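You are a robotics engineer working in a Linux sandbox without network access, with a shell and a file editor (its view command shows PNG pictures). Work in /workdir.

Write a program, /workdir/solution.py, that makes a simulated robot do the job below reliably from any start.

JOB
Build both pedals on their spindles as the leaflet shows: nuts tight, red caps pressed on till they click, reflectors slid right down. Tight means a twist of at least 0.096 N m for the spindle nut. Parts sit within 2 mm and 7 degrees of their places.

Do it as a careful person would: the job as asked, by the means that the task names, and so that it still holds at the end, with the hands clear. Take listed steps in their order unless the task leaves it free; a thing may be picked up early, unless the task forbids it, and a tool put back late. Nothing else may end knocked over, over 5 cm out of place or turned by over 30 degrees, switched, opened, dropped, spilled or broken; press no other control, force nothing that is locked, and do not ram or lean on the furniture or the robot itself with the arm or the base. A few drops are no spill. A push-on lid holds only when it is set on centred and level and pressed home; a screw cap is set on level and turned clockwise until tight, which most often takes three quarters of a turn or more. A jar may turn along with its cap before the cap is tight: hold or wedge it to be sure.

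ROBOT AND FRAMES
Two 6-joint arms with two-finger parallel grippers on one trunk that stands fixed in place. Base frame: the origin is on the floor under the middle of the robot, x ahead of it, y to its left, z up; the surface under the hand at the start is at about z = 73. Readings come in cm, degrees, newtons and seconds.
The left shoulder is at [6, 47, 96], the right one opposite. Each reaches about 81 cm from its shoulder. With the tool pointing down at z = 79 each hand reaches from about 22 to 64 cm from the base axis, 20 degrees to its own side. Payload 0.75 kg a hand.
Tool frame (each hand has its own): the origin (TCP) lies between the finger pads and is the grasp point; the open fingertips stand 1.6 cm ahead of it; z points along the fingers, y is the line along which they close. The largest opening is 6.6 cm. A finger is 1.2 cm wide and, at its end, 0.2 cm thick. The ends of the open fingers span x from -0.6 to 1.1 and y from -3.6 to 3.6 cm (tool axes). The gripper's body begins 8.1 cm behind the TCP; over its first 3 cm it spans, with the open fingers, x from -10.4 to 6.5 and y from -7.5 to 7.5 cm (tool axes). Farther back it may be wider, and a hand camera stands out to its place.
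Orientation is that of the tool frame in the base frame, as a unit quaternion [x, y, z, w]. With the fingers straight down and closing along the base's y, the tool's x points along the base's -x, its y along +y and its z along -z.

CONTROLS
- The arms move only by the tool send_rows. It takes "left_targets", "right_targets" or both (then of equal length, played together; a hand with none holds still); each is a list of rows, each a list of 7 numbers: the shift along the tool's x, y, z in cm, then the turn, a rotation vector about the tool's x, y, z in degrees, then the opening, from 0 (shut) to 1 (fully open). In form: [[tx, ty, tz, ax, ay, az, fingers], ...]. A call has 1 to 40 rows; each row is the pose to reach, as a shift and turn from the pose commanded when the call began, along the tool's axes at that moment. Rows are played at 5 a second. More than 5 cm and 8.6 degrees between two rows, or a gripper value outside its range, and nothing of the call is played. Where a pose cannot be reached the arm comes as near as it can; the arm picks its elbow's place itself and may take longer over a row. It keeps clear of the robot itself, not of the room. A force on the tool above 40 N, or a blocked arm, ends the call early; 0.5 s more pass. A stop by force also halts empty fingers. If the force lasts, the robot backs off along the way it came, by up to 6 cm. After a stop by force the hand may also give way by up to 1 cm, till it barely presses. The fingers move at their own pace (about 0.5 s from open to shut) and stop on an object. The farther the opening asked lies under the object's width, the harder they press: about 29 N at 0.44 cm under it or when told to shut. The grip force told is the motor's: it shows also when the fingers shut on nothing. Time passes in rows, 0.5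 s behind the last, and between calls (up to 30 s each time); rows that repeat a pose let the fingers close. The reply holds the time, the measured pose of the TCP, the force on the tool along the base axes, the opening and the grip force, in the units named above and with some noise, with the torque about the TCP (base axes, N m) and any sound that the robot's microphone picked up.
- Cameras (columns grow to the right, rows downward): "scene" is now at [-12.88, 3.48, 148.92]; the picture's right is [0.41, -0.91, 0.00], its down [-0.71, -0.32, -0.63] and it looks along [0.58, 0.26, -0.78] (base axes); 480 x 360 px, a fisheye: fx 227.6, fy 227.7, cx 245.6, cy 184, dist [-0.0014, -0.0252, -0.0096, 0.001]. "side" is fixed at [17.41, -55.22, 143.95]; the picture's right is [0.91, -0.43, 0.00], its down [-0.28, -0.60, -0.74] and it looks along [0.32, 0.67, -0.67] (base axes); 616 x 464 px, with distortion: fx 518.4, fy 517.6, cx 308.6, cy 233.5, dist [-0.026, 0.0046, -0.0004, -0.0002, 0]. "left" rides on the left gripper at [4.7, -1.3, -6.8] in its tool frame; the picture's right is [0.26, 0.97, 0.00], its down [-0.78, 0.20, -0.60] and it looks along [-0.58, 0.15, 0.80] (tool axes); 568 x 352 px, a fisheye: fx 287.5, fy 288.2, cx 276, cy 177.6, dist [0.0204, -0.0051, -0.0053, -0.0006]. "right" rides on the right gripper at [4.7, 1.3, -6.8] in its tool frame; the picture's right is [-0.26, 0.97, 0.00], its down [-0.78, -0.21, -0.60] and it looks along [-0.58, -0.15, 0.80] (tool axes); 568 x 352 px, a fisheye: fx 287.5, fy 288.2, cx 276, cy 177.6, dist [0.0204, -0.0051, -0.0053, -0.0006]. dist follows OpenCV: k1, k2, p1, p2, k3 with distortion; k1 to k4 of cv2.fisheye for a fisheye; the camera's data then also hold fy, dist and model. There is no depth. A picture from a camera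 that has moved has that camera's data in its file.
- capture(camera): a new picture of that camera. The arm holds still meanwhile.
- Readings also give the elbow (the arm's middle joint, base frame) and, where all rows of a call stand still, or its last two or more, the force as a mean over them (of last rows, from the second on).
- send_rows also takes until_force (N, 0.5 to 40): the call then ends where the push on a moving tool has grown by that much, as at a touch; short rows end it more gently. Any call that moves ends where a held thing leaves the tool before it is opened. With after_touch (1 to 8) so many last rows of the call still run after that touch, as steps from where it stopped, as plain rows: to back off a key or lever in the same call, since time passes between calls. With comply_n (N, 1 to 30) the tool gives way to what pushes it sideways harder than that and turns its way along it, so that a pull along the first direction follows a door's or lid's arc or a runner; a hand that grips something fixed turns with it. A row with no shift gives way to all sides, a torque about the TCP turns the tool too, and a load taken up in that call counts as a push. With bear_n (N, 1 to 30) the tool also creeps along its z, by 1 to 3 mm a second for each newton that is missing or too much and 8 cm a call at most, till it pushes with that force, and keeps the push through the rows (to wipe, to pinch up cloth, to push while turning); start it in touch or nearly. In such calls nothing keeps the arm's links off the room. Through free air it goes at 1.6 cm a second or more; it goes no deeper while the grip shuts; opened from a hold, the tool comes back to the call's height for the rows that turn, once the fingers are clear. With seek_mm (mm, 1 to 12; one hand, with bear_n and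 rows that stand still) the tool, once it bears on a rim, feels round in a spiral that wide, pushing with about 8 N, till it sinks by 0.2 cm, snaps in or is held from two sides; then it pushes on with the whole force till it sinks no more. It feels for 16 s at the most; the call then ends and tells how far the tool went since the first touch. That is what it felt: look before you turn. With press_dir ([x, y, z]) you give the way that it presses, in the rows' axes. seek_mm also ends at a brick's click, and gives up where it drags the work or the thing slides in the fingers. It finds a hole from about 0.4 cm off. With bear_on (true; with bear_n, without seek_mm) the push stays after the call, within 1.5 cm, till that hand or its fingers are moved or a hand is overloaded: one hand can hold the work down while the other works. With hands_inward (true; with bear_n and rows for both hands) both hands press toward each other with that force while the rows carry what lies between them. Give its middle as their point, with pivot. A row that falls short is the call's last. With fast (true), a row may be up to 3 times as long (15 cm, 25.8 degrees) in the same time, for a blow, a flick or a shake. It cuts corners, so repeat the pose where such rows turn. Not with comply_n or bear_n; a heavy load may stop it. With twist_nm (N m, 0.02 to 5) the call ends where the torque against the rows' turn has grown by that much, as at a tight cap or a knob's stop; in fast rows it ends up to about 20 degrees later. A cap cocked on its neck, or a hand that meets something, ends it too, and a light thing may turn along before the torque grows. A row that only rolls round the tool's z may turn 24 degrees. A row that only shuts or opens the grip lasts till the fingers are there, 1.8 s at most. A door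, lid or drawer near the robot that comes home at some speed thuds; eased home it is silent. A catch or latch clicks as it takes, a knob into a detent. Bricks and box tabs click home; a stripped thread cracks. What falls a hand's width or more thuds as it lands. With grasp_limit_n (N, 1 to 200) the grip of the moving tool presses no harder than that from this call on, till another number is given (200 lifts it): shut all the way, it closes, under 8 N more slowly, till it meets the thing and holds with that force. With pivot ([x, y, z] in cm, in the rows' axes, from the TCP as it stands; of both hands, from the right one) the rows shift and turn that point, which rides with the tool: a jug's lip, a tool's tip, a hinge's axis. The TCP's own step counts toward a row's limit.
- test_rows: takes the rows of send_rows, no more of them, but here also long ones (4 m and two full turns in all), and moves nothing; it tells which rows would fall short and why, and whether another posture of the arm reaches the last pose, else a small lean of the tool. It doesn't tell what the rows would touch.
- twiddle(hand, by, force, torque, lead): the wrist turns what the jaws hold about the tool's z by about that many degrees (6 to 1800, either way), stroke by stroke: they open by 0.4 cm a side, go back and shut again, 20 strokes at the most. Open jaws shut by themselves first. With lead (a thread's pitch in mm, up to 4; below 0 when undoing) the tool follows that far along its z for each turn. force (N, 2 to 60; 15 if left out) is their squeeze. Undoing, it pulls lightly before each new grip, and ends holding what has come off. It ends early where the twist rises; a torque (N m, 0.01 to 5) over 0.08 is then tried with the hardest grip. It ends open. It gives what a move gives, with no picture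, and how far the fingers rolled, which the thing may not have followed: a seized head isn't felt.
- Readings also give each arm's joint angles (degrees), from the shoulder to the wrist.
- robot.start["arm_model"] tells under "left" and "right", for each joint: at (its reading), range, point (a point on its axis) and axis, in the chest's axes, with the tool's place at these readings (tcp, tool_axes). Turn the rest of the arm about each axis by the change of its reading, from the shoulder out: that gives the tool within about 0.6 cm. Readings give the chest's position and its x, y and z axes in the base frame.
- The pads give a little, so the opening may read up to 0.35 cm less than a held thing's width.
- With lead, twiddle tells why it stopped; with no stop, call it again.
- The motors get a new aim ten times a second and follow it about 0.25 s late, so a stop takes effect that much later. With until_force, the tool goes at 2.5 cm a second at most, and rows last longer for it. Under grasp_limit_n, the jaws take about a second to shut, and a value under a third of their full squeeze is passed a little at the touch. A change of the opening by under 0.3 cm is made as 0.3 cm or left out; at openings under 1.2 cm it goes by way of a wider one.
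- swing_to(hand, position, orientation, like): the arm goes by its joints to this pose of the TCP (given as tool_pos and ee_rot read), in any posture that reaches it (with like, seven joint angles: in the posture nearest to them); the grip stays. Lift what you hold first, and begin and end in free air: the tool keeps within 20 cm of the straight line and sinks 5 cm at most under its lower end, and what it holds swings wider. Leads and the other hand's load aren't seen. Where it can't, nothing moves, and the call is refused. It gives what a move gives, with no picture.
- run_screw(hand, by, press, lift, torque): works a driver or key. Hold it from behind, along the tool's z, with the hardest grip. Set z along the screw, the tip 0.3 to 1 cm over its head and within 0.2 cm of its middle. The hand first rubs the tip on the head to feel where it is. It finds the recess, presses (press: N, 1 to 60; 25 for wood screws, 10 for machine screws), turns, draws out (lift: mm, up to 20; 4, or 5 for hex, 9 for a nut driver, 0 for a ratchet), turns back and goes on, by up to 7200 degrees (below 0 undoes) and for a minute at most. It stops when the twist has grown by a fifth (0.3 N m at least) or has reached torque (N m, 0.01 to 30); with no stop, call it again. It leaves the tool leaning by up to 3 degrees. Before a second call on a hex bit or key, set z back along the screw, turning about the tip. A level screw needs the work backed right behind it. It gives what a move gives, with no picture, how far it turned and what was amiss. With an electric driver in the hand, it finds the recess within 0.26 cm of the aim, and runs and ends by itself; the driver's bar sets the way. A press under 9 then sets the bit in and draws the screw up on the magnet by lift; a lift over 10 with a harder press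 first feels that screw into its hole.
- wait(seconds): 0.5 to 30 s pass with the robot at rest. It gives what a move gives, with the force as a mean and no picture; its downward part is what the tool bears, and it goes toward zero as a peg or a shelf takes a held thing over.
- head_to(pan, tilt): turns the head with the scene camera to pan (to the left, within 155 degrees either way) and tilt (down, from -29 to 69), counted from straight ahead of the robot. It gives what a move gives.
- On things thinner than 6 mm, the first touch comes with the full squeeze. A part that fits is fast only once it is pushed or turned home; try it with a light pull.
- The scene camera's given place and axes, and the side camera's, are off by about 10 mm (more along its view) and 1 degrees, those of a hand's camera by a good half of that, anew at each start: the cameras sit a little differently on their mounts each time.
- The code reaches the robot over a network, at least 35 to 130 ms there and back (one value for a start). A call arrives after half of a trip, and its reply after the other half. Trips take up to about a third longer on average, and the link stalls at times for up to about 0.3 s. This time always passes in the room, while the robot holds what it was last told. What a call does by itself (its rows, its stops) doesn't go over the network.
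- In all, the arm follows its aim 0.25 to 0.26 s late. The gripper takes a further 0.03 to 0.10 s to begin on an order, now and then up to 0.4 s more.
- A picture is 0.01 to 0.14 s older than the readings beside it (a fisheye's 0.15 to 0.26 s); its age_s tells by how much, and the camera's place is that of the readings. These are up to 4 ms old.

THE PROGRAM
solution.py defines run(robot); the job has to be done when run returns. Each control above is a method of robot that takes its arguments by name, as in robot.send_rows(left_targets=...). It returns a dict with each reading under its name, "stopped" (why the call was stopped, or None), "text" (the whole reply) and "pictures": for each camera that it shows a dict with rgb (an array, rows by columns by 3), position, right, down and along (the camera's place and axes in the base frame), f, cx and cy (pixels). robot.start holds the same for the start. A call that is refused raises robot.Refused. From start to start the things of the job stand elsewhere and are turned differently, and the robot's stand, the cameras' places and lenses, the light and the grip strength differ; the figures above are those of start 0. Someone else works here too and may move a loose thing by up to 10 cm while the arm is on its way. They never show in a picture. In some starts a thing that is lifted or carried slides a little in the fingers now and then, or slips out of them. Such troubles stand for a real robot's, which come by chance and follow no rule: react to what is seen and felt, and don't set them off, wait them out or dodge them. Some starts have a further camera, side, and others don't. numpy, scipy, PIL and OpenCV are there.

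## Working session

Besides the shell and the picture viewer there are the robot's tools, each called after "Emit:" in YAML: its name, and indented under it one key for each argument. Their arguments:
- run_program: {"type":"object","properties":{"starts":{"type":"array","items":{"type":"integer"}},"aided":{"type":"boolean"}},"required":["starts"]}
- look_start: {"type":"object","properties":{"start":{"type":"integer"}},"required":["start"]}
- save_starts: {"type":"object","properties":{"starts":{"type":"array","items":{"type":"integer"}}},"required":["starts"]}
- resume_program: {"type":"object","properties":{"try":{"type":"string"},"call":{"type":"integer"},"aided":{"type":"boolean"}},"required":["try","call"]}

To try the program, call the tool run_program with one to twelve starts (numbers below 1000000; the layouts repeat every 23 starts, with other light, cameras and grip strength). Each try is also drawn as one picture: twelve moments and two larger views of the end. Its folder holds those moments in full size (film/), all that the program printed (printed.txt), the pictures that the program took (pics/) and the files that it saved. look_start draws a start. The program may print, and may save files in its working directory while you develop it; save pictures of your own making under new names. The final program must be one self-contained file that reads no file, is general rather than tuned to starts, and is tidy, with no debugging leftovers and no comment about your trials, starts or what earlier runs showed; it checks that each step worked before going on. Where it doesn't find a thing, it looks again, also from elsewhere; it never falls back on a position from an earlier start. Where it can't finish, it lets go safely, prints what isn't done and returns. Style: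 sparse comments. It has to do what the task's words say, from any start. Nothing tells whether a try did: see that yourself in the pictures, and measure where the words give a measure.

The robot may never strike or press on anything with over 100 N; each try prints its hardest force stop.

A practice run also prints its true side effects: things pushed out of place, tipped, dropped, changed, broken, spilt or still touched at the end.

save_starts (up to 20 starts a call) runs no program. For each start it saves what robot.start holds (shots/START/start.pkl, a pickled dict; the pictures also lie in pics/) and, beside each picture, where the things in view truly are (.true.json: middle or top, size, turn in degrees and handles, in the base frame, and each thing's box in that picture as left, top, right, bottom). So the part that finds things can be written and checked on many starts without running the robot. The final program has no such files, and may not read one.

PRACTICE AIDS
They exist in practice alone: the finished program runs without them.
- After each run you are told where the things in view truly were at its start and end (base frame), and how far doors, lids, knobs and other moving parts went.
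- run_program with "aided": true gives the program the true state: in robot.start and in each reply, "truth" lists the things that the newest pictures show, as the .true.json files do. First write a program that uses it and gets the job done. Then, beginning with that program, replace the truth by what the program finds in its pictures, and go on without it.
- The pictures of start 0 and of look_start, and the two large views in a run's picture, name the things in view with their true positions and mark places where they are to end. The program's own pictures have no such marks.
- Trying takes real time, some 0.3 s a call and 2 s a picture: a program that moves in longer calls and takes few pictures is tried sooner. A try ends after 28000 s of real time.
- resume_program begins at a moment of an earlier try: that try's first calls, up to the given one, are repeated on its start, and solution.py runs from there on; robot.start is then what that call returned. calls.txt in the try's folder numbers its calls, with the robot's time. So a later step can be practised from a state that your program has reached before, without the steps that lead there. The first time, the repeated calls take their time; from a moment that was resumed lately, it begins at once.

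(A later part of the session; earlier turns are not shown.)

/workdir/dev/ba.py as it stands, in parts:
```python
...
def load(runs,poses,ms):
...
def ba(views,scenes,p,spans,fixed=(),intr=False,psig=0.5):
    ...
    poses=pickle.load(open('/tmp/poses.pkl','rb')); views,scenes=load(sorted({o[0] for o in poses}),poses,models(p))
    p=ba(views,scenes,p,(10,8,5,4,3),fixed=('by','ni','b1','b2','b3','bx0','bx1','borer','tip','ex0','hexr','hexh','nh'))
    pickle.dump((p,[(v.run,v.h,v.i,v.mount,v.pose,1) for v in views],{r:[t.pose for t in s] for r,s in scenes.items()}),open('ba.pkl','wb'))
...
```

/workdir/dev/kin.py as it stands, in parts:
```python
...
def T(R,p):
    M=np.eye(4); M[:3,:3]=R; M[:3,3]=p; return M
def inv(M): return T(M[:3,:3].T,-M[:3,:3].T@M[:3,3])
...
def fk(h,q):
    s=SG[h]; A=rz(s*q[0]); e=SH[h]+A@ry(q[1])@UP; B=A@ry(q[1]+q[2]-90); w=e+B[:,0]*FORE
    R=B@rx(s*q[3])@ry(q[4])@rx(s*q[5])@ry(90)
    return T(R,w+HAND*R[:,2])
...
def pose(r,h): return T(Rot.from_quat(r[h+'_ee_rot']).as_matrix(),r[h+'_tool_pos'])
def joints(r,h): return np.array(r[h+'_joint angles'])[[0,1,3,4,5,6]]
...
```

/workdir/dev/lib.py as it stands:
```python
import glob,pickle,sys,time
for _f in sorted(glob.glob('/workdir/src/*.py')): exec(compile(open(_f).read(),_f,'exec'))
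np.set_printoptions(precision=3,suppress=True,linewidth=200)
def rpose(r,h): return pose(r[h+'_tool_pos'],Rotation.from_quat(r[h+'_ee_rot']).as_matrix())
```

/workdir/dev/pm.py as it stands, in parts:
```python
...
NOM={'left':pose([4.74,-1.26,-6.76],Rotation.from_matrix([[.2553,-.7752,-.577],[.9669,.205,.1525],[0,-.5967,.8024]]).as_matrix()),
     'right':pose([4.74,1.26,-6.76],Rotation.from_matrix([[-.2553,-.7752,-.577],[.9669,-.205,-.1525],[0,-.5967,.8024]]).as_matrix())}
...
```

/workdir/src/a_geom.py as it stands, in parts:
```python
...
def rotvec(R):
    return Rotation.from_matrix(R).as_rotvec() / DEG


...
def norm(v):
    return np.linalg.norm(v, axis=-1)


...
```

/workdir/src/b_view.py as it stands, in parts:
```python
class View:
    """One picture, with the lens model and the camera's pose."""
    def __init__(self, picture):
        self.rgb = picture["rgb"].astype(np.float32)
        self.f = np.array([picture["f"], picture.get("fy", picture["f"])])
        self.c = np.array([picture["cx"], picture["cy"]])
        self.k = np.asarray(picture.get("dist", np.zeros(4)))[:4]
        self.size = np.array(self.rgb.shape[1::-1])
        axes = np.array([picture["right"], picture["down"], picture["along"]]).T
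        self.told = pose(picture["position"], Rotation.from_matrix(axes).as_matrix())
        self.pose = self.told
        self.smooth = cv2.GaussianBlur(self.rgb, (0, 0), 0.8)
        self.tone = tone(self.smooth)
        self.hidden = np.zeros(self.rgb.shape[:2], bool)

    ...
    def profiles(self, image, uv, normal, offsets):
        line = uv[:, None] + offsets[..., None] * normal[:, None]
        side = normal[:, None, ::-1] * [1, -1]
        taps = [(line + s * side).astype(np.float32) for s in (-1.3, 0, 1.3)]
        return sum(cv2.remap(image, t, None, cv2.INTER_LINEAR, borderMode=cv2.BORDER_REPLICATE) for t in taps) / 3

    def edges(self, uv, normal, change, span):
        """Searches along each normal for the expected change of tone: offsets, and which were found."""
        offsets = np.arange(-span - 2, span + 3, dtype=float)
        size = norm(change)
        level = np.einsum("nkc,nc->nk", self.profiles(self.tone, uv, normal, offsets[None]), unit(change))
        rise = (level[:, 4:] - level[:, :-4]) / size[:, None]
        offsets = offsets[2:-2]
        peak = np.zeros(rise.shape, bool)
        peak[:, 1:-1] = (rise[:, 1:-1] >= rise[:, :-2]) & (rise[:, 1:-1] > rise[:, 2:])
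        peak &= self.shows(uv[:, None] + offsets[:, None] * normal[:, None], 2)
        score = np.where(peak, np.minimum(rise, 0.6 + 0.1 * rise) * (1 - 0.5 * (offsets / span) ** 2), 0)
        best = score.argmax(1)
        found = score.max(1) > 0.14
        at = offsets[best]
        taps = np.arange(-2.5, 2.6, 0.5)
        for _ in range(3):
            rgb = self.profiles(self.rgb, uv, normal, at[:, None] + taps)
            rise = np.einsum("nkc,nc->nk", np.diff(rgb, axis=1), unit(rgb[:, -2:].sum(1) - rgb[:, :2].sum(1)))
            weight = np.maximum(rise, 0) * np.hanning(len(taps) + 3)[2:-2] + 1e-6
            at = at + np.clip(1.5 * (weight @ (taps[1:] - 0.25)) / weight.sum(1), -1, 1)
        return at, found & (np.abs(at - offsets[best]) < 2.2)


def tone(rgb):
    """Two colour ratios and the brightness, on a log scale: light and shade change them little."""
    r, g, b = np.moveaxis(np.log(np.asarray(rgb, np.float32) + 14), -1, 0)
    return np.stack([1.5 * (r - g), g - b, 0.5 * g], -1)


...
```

View /tmp/a.png

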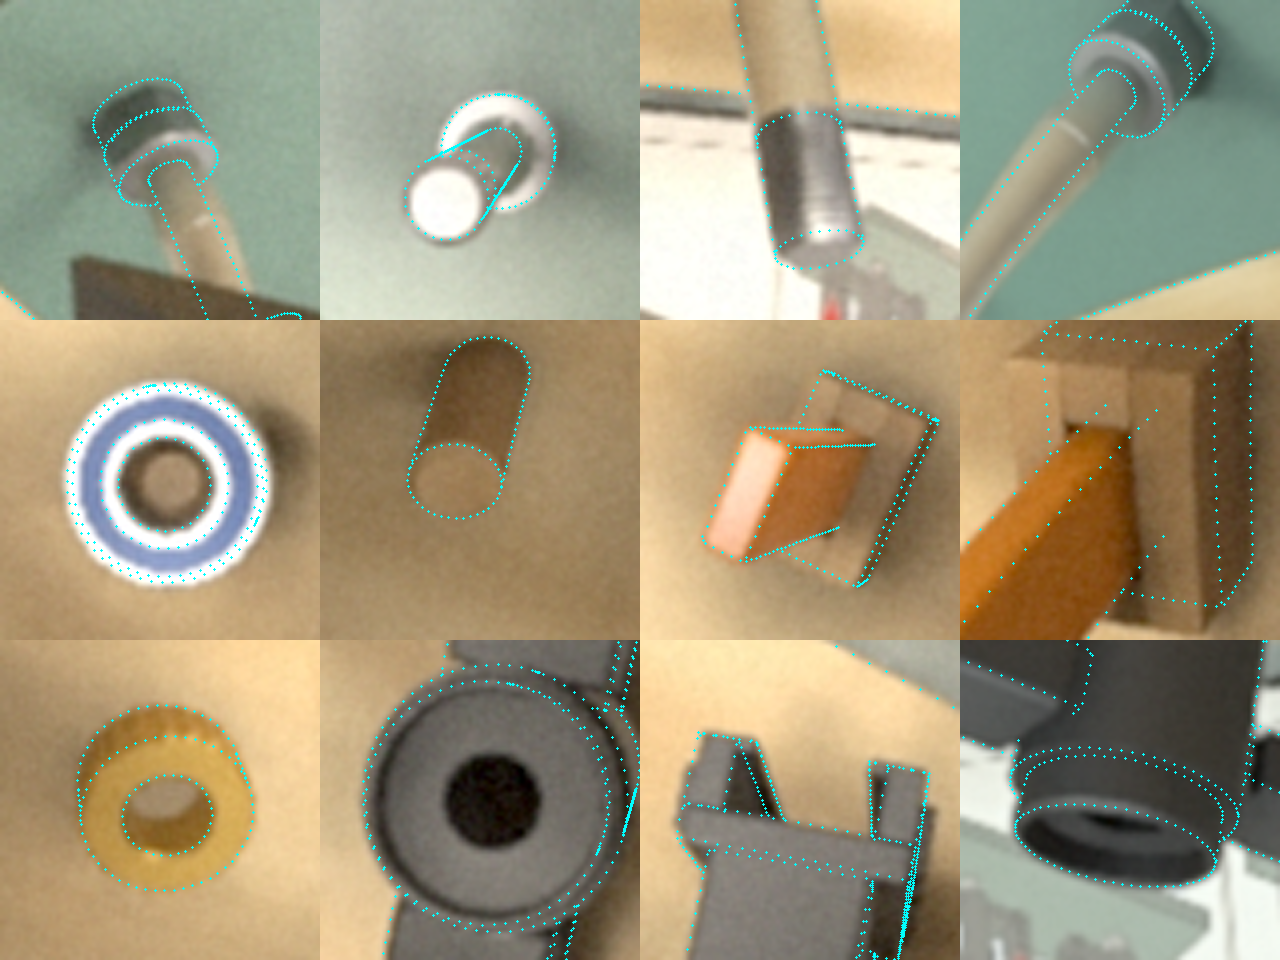

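```bash
cd /workdir; python3 - <<'EOF'
s=open('src/b_view.py').read()
s=s.replace("        self.smooth = cv2.GaussianBlur(self.rgb, (0, 0), 0.8)\n        self.tone = tone(self.smooth)\n","        self.light = (self.rgb / 255) ** GAMMA\n        self.tone = tone(cv2.GaussianBlur(self.rgb, (0, 0), 0.8))\n")
s=s.replace("rgb = self.profiles(self.rgb, uv","rgb = self.profiles(self.light, uv").replace("+ 1e-6\n","+ 1e-9\n")
s="GAMMA = float(__import__('os').environ.get('GAM',2.2))\n\n\n"+s
open('src/b_view.py','w').write(s)
s=open('dev/ba.py').read()
s=s.replace("p=ba(views,scenes,p,(10,8,5,4,3),","p=ba(views,scenes,p,(10,6,4,3,3),intr='I' in os.environ,")
open('dev/ba.py','w').write(s)
EOF
cd dev; GAM=1.6 python3 ba.py | tail -2; I=1 python3 ba.py | tail -3;  python3 ba.py | tail -2; python3 fingerba.py | tail -12
```

```text
3 {'jig': 0.2, 'pedal body': 0.24, 'amber reflector': 0.27, 'spindle nut': 0.35, 'dust cap': 0.17, 'pedal bearing': 0.31}
hh=1.368 ys=6.195 sr=0.378 colr=0.900 colh=2.721 px=7.555 py=21.540 pr=0.544 ph=2.100 bpr=0.700 stx=1.306 sty=0.880 sth=1.350 lx0=-16.977 lx1=-15.298 ly=4.519 hx=4.514 hy=10.442 hubr=1.233 hubh=6.459? spr=1.089 barw=0.790 bt0=5.401 bt1=6.083 bb1=1.089 bb0=0.339 ex1=3.620 ex2=4.337 ew=1.142 et=6.090 eb=0.318 sw=0.713 lw=0.531 lx=4.316 wx=3.255 rt=0.262 rw=0.660 nr=0.876 cr=1.288 ch=2.002 br=0.899
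intr [ 0.032 -0.104 -0.754 -0.208]
3 {'jig': 0.21, 'pedal body': 0.22, 'amber reflector': 0.29, 'spindle nut': 0.37, 'dust cap': 0.21, 'pedal bearing': 0.32}
hh=1.385 ys=6.197 sr=0.378 colr=0.890 colh=2.732 px=7.551 py=21.542 pr=0.550 ph=2.085 bpr=0.723 stx=1.312 sty=0.890 sth=1.390 lx0=-16.974 lx1=-15.308 ly=4.514 hx=4.518 hy=10.447 hubr=1.246 hubh=6.456? spr=1.105 barw=0.794 bt0=5.389 bt1=6.093 bb1=1.139 bb0=0.319 ex1=3.613 ex2=4.352 ew=1.144 et=6.113 eb=0.293 sw=0.709 lw=0.522 lx=4.349 wx=3.245 rt=0.258 rw=0.665 nr=0.879 cr=1.295 ch=2.017 br=0.883
3 {'jig': 0.21, 'pedal body': 0.22, 'amber reflector': 0.32, 'spindle nut': 0.37, 'dust cap': 0.19, 'pedal bearing': 0.41}
hh=1.395 ys=6.194 sr=0.382 colr=0.895 colh=2.747 px=7.558 py=21.542 pr=0.551 ph=2.080 bpr=0.711 stx=1.313 sty=0.883 sth=1.350 lx0=-16.975 lx1=-15.309 ly=4.510 hx=4.519 hy=10.446 hubr=1.247 hubh=6.453? spr=1.112 barw=0.794 bt0=5.400 bt1=6.104 bb1=1.121 bb0=0.325 ex1=3.620 ex2=4.353 ew=1.146 et=6.113 eb=0.304 sw=0.691 lw=0.521 lx=4.344 wx=3.248 rt=0.263 rw=0.662 nr=0.881 cr=1.297 ch=2.018 br=0.893
 [-0.014  0.003  1.401 -2.005  0.563 -4.018]]
start1 left [ 0.62  -0.18   0.707 -0.172  0.077 -0.087] 0.11 563
start1 right [ 0.155  0.132  0.149  0.028  0.033 -0.252] 0.07 533
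start2 left [-0.045  0.01  -0.456 -0.087  0.176 -0.018] 0.11 532
start2 right [ 0.119 -0.076 -1.024  0.148 -0.235 -0.457] 0.14 503
start3 left [ 0.191  0.378 -0.78  -0.066 -0.103 -0.57 ] 0.12 553
start3 right [ 0.231  0.396  0.573 -0.019 -0.266  0.369] 0.12 520
start7 left [-0.035 -0.244 -0.137  0.083  0.49  -0.583] 0.19 549
start7 right [-0.098  0.357 -1.486 -0.014  0.012 -0.093] 0.1 540
0.08463905792727139 [[ 1.051  0.224  1.549  1.791  1.875 -2.2  ]
 [ 0.52  -0.034  1.604 -0.3    0.035  1.585]
 [-0.024  0.002  1.401 -2.014  0.563 -4.018]]
```

```bash
cd /workdir/dev; cat > t2.py <<'EOF'
from pm import *
import kin,json
p,poses,objs=pickle.load(open('ba.pkl','rb'))
logs={}
for run,h,i,mount,P,_ in poses:
    if run[-1] not in '20': continue
    if run not in logs: logs[run]=pickle.load(open(run+'/log.pkl','rb'))
    log=logs[run]; e=log[i]; y0={'2':4.5,'0':-.5}[run[-1]]
    v=View(e[2]); rd=v.told@inv(NOM[h]); tr=pose([58.5,y0,74.2])@P@inv(mount); qr=kin.joints(e[1],h)
    def ik(M): return min(kin.ik(h,M),key=lambda q:norm(q-qr))
    try: print(run[-1],h[0],i,np.round(qr).astype(int),np.round(ik(tr)-ik(rd),2),np.round(ik(e[3])-qr,1),np.round(ik(rd)-qr,2) if i<5 else '')
    except ValueError: pass
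EOF
python3 t2.py
```

```text
0 l 27 [36 17 95  0 69  0] [-0.12 -0.04 -0.14  0.12  0.18  2.91] [-0.1 -0.3  0.1 -0.1 -0.2  0.2] 
0 l 28 [ 40  28 107   0  46   0] [-0.36 -0.26  0.13  0.55  0.18  2.14] [ 0.2 -0.3  0.2 -0.1 -0.5  0. ] 
0 l 29 [41 40 84  0 57  0] [-0.24  0.06 -0.5   0.59  0.71  2.43] [ 0.  -0.4 -0.4  0.1 -0.2 -0. ] 
0 l 30 [29 33 76  0 54  0] [-0.09 -0.09  0.01  0.14 -0.02  2.74] [-0.1 -2.5 -0.6  0.1 -0.3  0. ] 
0 l 31 [27 46 65  0 40  0] [-0.11 -0.01 -0.31  0.29  0.34  2.71] [-0.1 -0.4 -1.   0.2 -0.2 -0. ] 
0 l 32 [ 21  47  70  36  35 -55] [-0.1   0.   -0.37  0.11  0.61  2.98] [-0.2 -1.6 -0.   0.2 -0.2 -0. ] 
0 l 33 [29 30 69  0 64  0] [-0.11 -0.13  0.01  0.15  0.02  2.81] [ 0.2 -2.6 -0.7 -0.   0.1  0.3] 
0 r 1 [30 25 78  0 68  0] [-0.56  0.93 -1.86  1.08  2.6  -0.32] [-0.2 -0.3 -0.3  0.1 -0.1 -0.3] [-0.03 -0.11  0.18  0.06 -0.16 -0.01]
0 r 2 [28 46 60  0 51  0] [-0.56  1.03 -2.2   1.25  2.67 -0.33] [-0.2 -0.6 -0.4  0.1 -0.6 -0.1] [-0.06 -0.16  0.32 -0.01 -0.16  0.02]
0 r 3 [ 33  48  63 -26  41  45] [-0.66  1.09 -2.23  1.44  2.43 -0.8 ] [ 0.2 -0.4 -0.3 -0.3 -0.1  0.4] [-0.03 -0.11  0.21 -0.13 -0.19  0.24]
0 r 4 [ 21  48  64  32  46 -60] [-0.51  0.98 -2.27  0.89  3.08  0.35] [-0.2 -0.6 -0.2  0.4 -0.  -0.1] [-0.07 -0.04  0.1   0.14 -0.06 -0.04]
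0 r 5 [38 42 69  0 37  0] [-0.72  0.8  -1.94  1.84  2.76 -0.89] [ 0.2 -2.9 -0.   0.2 -0.3  0. ] 
0 r 6 [38 43 69  0 29  0] [-0.73  0.93 -2.23  2.21  2.99 -1.26] [ 0.1 -0.5 -0.4  0.3 -0.1 -0.2] 
0 r 7 [30 32 81  0 49  0] [-0.61  0.9  -1.82  1.29  2.55 -0.5 ] [-0.1 -2.5 -0.3 -0.1  0.5  0.2] 
0 r 8 [30 49 68  0 54  0] [-0.59  1.33 -2.99  1.26  3.69 -0.32] [ 0.1 -0.4 -0.5 -0.   0.1 -0. ] 
0 r 9 [29 27 89  0 47  0] [-0.68  0.87 -1.77  1.39  2.59 -0.67] [-0.1 -2.5 -0.2 -0.  -0.1  0.1] 
0 r 10 [ 28  27 104 -29  26  48] [-0.65  0.74 -1.71  1.95  2.43 -1.3 ] [-0.3 -1.3  0.   0.1 -0.3  0.2] 
0 r 11 [35 35 75  0 72  0] [-0.71  1.05 -2.23  1.21  2.94 -0.49] [ 0.2 -0.5 -0.5  0.1  0.  -0.1] 
0 r 12 [35 42 79  0 60  0] [-0.65  0.86 -1.97  1.25  2.79 -0.55] [ 0.2 -0.5  0.2 -0.  -0.5  0. ] 
0 r 13 [ 33  27 109   0  36   0] [-0.75  0.68 -1.62  1.65  2.73 -1.01] [-0.3 -2.4  0.2  0.2 -0.5 -0.3] 
0 r 14 [ 30  10 102  17  45 -35] [-0.61  0.59 -1.07  1.4   2.15 -0.52] [-0.1 -2.  -0.8  0.1  0.2  0. ] 
0 r 15 [ 30   9 102  17  45 145] [-0.73  0.65 -1.22  1.05  2.62 -0.42] [-0.  -1.9 -0.5  0.2 -0.2  0.1] 
0 r 16 [ 28  31  82  18  42 145] [-0.69  0.85 -1.82  0.98  3.09 -0.21] [-0.2 -0.3 -0.6  0.2 -0.3  0. ] 
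0 r 17 [ 25  48  54  14  46 155] [-0.64  1.1  -2.31  1.1   3.19 -0.16] [-0.2 -0.4 -0.7  0.2  0.1 -0.2] 
0 r 18 [ 25  52  58  16  39 152] [-0.61  1.06 -2.29  1.04  3.18 -0.11] [-0.1 -0.5  0.   0.4 -0.3 -0.5] 
0 r 19 [ 28  45  61  18  40 151] [-0.65  0.85 -1.88  1.09  3.02 -0.16] [ 0.2 -2.9 -0.   0.4 -0.1 -0.4] 
0 r 20 [ 35  45  58  18  41 152] [-0.63  0.66 -1.46  1.21  2.65 -0.3 ] [ 0.1 -0.9 -0.6 -0.   0.1  0.4] 
0 r 21 [ 35  48  60  20  36 149] [-0.66  0.74 -1.71  1.16  2.91 -0.24] [ 0.1 -0.6  0.1  0.2 -0.3 -0.1] 
0 r 22 [ 28  31  88  20  32 147] [-0.72  0.76 -1.54  1.24  2.87 -0.43] [-0.1 -2.5 -0.1 -0.2  0.   0.5] 
0 r 23 [ 28  42  86  21  26 145] [-0.73  0.55 -1.03  2.15  2.18 -1.35] [ 0.2 -0.4 -0.6 -0.3 -0.2  0.3] 
0 r 24 [ 21  25  95  17  34 150] [-0.58  0.79 -1.6   0.93  2.87 -0.2 ] [ 0.  -2.4 -0.3 -0.7  0.3  1. ] 
0 r 25 [ 19  28 101  22  25 143] [-0.58  0.72 -1.51  0.89  2.8  -0.12] [-0.2 -0.3 -0.2  0.2  0.   0.2] 
0 r 26 [ 21 -10 119  14  44 152] [-0.75  0.66 -1.01  1.08  2.36 -0.48] [ 0.1 -1.7 -0.1  0.1  0.1 -0.2] 
2 l 19 [30 12 87  0 82  0] [-0.42 -1.01  1.36  1.66 -1.75 -1.21] [-0.1 -0.3 -0.  -0.1 -0.4 -0. ] 
2 l 20 [34 34 69  0 79  0] [-0.46 -0.96  1.5   1.74 -1.88 -1.32] [ 0.1 -0.6 -0.3 -0.  -0.5  0.1] 
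2 l 21 [ 36  34  73 -14  54  35] [-0.42 -0.9   1.41  1.33 -1.79 -0.94] [ 0.2 -0.8 -0.1 -0.3 -0.3  0.4] 
2 l 22 [ 28  34  73  15  54 -36] [-0.47 -0.78  1.11  1.86 -1.52 -1.45] [-0.1 -0.9 -0.2  0.2 -0.  -0.1] 
2 l 23 [ 25   4 104  17  48 146] [-0.17 -1.18  1.33  0.94 -1.43 -0.66] [-0.1 -1.8 -0.1  0.2 -0.2 -0. ] 
2 l 24 [ 27  18 110  11  34 154] [-0.52 -0.41  0.38  1.15 -0.4  -0.77] [ 0.1 -0.3  0.1 -0.3 -0.3  0.5] 
2 l 30 [ 20  26  86  24  46 131] [-0.46 -1.11  1.65  1.48 -1.78 -1.32] [-0.1 -0.5 -0.5  0.4 -0.1 -0.4] 
2 l 31 [ 22  36  72  16  41 152] [-0.44 -1.13  1.82  1.35 -1.86 -1.2 ] [ 0.1 -0.3 -0.9  0.1 -0.   0.2] 
2 l 32 [ 32  37  66  18  41 152] [-0.24 -1.05  1.77  1.09 -1.87 -0.93] [-0.  -0.5 -0.6  0.4 -0.1 -0.1] 
2 l 33 [ 32  40  70  21  34 148] [-0.27 -0.95  1.64  1.12 -1.86 -0.96] [-0.  -0.4 -0.   0.6 -0.2 -0.6] 
2 l 34 [ 27  44  66  43  45 112] [-0.36 -0.95  1.64  1.59 -1.82 -1.53] [-0.1 -0.5 -0.6  0.5  0.1 -0.2] 
2 l 35 [ 14  21 101  18  33 148] [-0.43 -0.84  1.17  1.11 -1.46 -0.87] [ 0.  -2.3  0.2 -0.6 -0.4  0.8] 
2 l 36 [ 18 -12 121  14  44 152] [-0.03 -1.15  0.94  0.66 -1.05 -0.24] [ 0.1 -1.5 -0.1  0.1  0.1 -0.1] 
2 r 1 [40 24 72  0 87  0] [-0.93 -0.01 -0.38  2.46  0.48 -2.48] [-0.2 -2.4 -0.   0.1 -0.3 -0. ] [ 0.01 -0.02  0.09  0.   -0.09  0.19]
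2 r 2 [42 49 41  0 91  0] [-0.9  -0.39  0.46  2.39 -0.12 -2.54] [ 0.3 -0.7 -0.2 -0.1 -0.2 -0. ] [-0.01  0.06 -0.1  -0.   -0.03  0.16]
2 r 3 [ 42  48  50 -13  63  32] [-0.94 -0.59  0.98  2.29 -0.68 -2.46] [ 0.2 -2.9 -0.1 -0.1 -0.3  0.3] [ 0.06  0.03 -0.04 -0.11  0.    0.16]
2 r 4 [ 35  48  50  13  63 -33] [-0.93 -0.59  0.81  2.58 -0.23 -2.66] [-0.1 -2.7 -0.4  0.1 -0.1  0.2] [ 0.04  0.05 -0.08 -0.07 -0.05  0.23]
2 r 5 [ 34  14  92  16  50 148] [-1.02 -0.72  0.88  2.34 -0.09 -2.68] [-0.1 -2.3  0.1  0.2 -0.3 -0.1] 
2 r 6 [ 36  25  97  10  40 156] [-1.29 -0.19  0.06  2.76  0.82 -2.96] [ 0.3 -0.2 -0.1 -0.4 -0.2  0.8] 
2 r 12 [ 29  35  71  22  51 134] [-1.14 -0.43  0.6   2.59  0.11 -2.79] [-0.1 -0.4 -0.9 -0.2  0.3  0.4] 
2 r 13 [ 29  46  53  14  49 156] [-1.09 -0.8   1.36  2.71 -0.49 -2.95] [ 0.2 -0.7 -0.2  0.1 -0.5  0.3] 
2 r 14 [ 38  50  44  18  46 154] [-1.01 -0.86  1.54  2.72 -0.51 -2.93] [ 0.1 -0.5 -0.5  0.1 -0.3 -0. ] 
2 r 15 [ 38  55  43  16  46 154] [-0.97 -0.7   1.19  2.58 -0.31 -2.84] [ 0.2 -0.4 -0.7 -0.1  0.   0.1] 
2 r 16 [ 33  58  41  42  51 119] [-0.93 -0.56  1.03  2.59 -0.17 -2.86] [-0.2 -0.4 -1.   0.2  0.3  0. ] 
2 r 17 [ 24  27  92  16  36 151] [-1.08 -0.39  0.33  2.42  0.33 -2.68] [-0.1 -2.5 -0.1 -0.5 -0.2  0.6] 
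2 r 18 [ 30  -3 113  14  44 152] [-0.94 -0.8   0.91  2.27 -0.2  -2.59] [ 0.3 -1.8 -0.2 -0.1  0.2  0.3] 
```

```bash
cd /workdir/dev; cat > t3.py <<'EOF'
from pm import *
import kin
def jac(h,q):
    M=kin.fk(h,q); J=[]
    for i in range(6):
        d=q.copy(); d[i]+=1e-3; N=kin.fk(h,d); J.append(np.r_[(N[:3,3]-M[:3,3])/100/(1e-3*DEG),rotvec(N[:3,:3]@M[:3,:3].T)/1e-3])
    return np.array(J).T
for run in sorted(glob.glob('/workdir/runs/00[45]_*')):
    log=pickle.load(open(run+'/log.pkl','rb'))
    for h in HANDS:
        E=[];Tq=[];Q=[]
        for e in log[1:]:
            if e[0]!=h or e[3] is None: continue
            qr=kin.joints(e[1],h); qc=min(kin.ik(h,e[3]),key=lambda q:norm(q-qr))
            E.append(qc-qr); Tq.append(jac(h,qr).T@np.r_[e[1][h+'_force'],e[1][h+'_moment']]); Q.append(qr)
        E=np.array(E);Tq=np.array(Tq)
        fits=[np.polyfit(E[:,i],Tq[:,i],1) for i in range(6)]
        print(run[-6:],h[0],'Nm/deg',np.array([f[0] for f in fits]),'off',np.array([f[1] for f in fits]),'res',np.array([np.std(Tq[:,i]-np.polyval(fits[i],E[:,i])) for i in range(6)]))
        if run[-1]=='0' and h=='right':
            for a,b,c in list(zip(E,Tq,Q))[:14]: print(np.round(c),np.round(a,2),np.round(b,2))
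EOF
python3 t3.py
```

```text
start0 l Nm/deg [-0.321 -0.842 -3.467  0.116  0.225 -0.067] off [-0.271 -0.888 -0.868 -0.019  0.384  0.011] res [0.214 0.926 1.003 0.102 0.952 0.023]
start0 r Nm/deg [-0.697 -0.473 -4.712 -0.043 -0.639  0.013] off [-0.027 -0.555 -1.469  0.003 -0.113  0.002] res [0.292 0.745 1.042 0.09  1.138 0.035]
[30. 25. 78. -0. 68.  0.] [-0.2  -0.26 -0.28  0.1  -0.05 -0.3 ] [ 0.14 -0.34  0.74  0.07  0.76  0.05]
[28. 46. 60. -0. 51.  0.] [-0.22 -0.57 -0.41  0.1  -0.62 -0.1 ] [-0.09  0.01  1.94 -0.02  1.7   0.01]
[ 33.  48.  63. -26.  41.  45.] [ 0.18 -0.38 -0.32 -0.27 -0.13  0.45] [-0.05 -2.03 -1.13 -0.13 -0.12  0.02]
[ 21.  48.  64.  32.  46. -60.] [-0.2  -0.65 -0.21  0.41 -0.03 -0.12] [ 0.62 -0.7  -0.67  0.13 -0.14 -0.06]
[38. 42. 69. -0. 37.  0.] [ 0.15 -2.92 -0.03  0.2  -0.25  0.  ] [-0.37  0.32 -2.35 -0.03 -1.64  0.03]
[38. 43. 69. -0. 29.  0.] [ 0.08 -0.53 -0.43  0.3  -0.13 -0.2 ] [-0.51 -1.1  -0.63 -0.03 -0.06  0.04]
[30. 32. 81.  0. 49. -0.] [-0.14 -2.51 -0.28 -0.1   0.49  0.2 ] [-0.15  0.85 -1.81  0.04 -1.65  0.04]
[30. 49. 68.  0. 54.  0.] [ 0.12 -0.4  -0.55 -0.    0.15 -0.  ] [0.12 0.78 2.72 0.09 1.78 0.03]
[29. 27. 89.  0. 47. -0.] [-0.08 -2.45 -0.16 -0.   -0.08  0.1 ] [ 0.1   0.41 -1.81  0.06 -1.3   0.02]
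[ 28.  27. 104. -29.  26.  48.] [-0.26 -1.34  0.02  0.07 -0.32  0.2 ] [ 0.24 -0.22 -1.06  0.01 -0.44  0.06]
[35. 35. 75. -0. 72.  0.] [ 0.17 -0.45 -0.46  0.1   0.01 -0.1 ] [0.09 0.74 2.39 0.02 1.46 0.02]
[35. 42. 79.  0. 60.  0.] [ 0.17 -0.51  0.16 -0.   -0.45  0.  ] [ 0.47 -1.18 -0.85  0.1  -0.06  0.  ]
[ 33.  27. 109.  -0.  36.   0.] [-0.26 -2.36  0.17  0.2  -0.51 -0.3 ] [ 0.15  0.59 -1.94  0.09 -1.19  0.03]
[ 30.  10. 102.  17.  45. -35.] [-0.13 -2.02 -0.76  0.09  0.24  0.02] [ 0.24  1.43  0.91 -0.11  0.04 -0.04]
start1 l Nm/deg [-2.417  0.166 -4.894 -0.1    2.919 -0.002] off [ 0.202  0.266 -1.39  -0.029  1.147 -0.004] res [0.48  0.847 1.038 0.122 1.591 0.027]
start1 r Nm/deg [-0.343 -0.406 -5.546 -0.069 -0.806 -0.007] off [ 0.133 -0.6   -2.068 -0.014  0.033 -0.012] res [0.527 0.791 0.864 0.108 1.223 0.034]
start2 l Nm/deg [-1.575 -0.425 -4.604 -0.008  0.169  0.05 ] off [-0.067 -0.706 -1.302 -0.003  0.204  0.007] res [0.426 0.717 1.019 0.08  1.089 0.016]
start2 r Nm/deg [-1.335  0.102 -4.245 -0.104  0.946  0.026] off [ 0.215  0.514 -1.246 -0.026  0.299  0.005] res [0.523 0.524 1.533 0.128 1.653 0.027]
start3 l Nm/deg [-2.184 -0.46  -4.332  0.074  3.293  0.041] off [ 0.337 -0.67  -1.549  0.006  0.492  0.   ] res [0.551 0.738 0.55  0.143 0.949 0.027]
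start3 r Nm/deg [-1.273  0.122 -5.133 -0.421  1.908 -0.039] off [ 0.328  0.551 -1.289  0.02   0.62   0.014] res [0.615 0.736 0.993 0.096 1.699 0.027]
start7 l Nm/deg [-1.431  0.096 -4.393 -0.092  1.353  0.047] off [ 0.109  0.3   -1.188 -0.032  0.506 -0.005] res [0.6   1.011 1.396 0.123 1.569 0.026]
start7 r Nm/deg [-0.509 -0.169 -4.939 -0.217  2.142 -0.023] off [ 0.06  -0.198 -1.444 -0.02   0.366 -0.   ] res [0.4   0.772 1.246 0.149 1.37  0.025]
```

```bash
cd /workdir; ls; wc -l src/* dev/*.py; cat solution.py
```

```text
dev
pics
runs
shots
solution.py
src
start0
  103 src/a_geom.py
   99 src/b_view.py
  188 src/c_shapes.py
   69 src/d_fingers.py
   56 dev/ba.py
    4 dev/dump.py
   71 dev/fingerba.py
   41 dev/kin.py
    4 dev/lib.py
   16 dev/mont.py
   57 dev/pm.py
   21 dev/t1.py
   12 dev/t2.py
   20 dev/t3.py
   32 dev/tri.py
    7 dev/tri2.py
   17 dev/zoom.py
  817 total
import sys; sys.path.insert(0,'/workdir/dev')
from kin import *
import time
def run(robot):
    log=[('start',robot.start,None)]
    y0=np.mean([t['centre'][1] for t in robot.start['truth'] if t['name']=='pedal bearing'])
    def snap(h,M):
        robot.wait(seconds=0.7)
        r=robot.capture(camera=h); rr=robot.wait(seconds=0.5)
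        log.append((h,rr,r['pictures'][h],M,r.get('truth')))
    def go(h,p,daz,tilt,flip=False):
        s=-SG[h]
        p=np.array([p[0],y0+s*p[1],p[2]],float)
        while True:
            M=T(orient(azim(h,p)-s*daz,tilt,flip),p)
            if reach(h,M)<58.8 or tilt>60: break
            tilt+=2
        qs=ik(h,M)
        if not qs: print('no ik',h,p,daz,tilt,flip,reach(h,M)); return
        try: robot.swing_to(hand=h,position=p.tolist(),orientation=Rot.from_matrix(M[:3,:3]).as_quat().tolist(),like=q7(qs[0]))
        except robot.Refused as e: print('refused',p,e); return
        snap(h,M)
    t=time.time()
    for h in ('right','left'):
        go(h,[42,22,100],0,0)
        go(h,[48,14,92],0,0)
        go(h,[55,12,92],-25,25)
        go(h,[55,12,92],25,25)
        go(h,[45,20,100],20,30,True)
        go(h,[45,20,86],15,20,True)
        for w in (0.7,0.45,0.25,0.1,0.0,1):
            robot.send_rows(**{h+'_targets':[[0,0,0,0,0,0,w]]*2})
            if w<1: snap(h,None)
        go(h,[55,18,92],30,30,True)
        go(h,[62,16,92],15,35,True)
        go(h,[58.5,5.25,95],15,40,True)
        go(h,[58.5,5.25,90],15,40,True)
        go(h,[58.5,5.25,90],35,45,True)
        go(h,[54.5,27,90],15,30,True)
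        go(h,[40,28,100],15,30,True)
    print(time.time()-t)
    pickle.dump(log,open('log.pkl','wb'))
```

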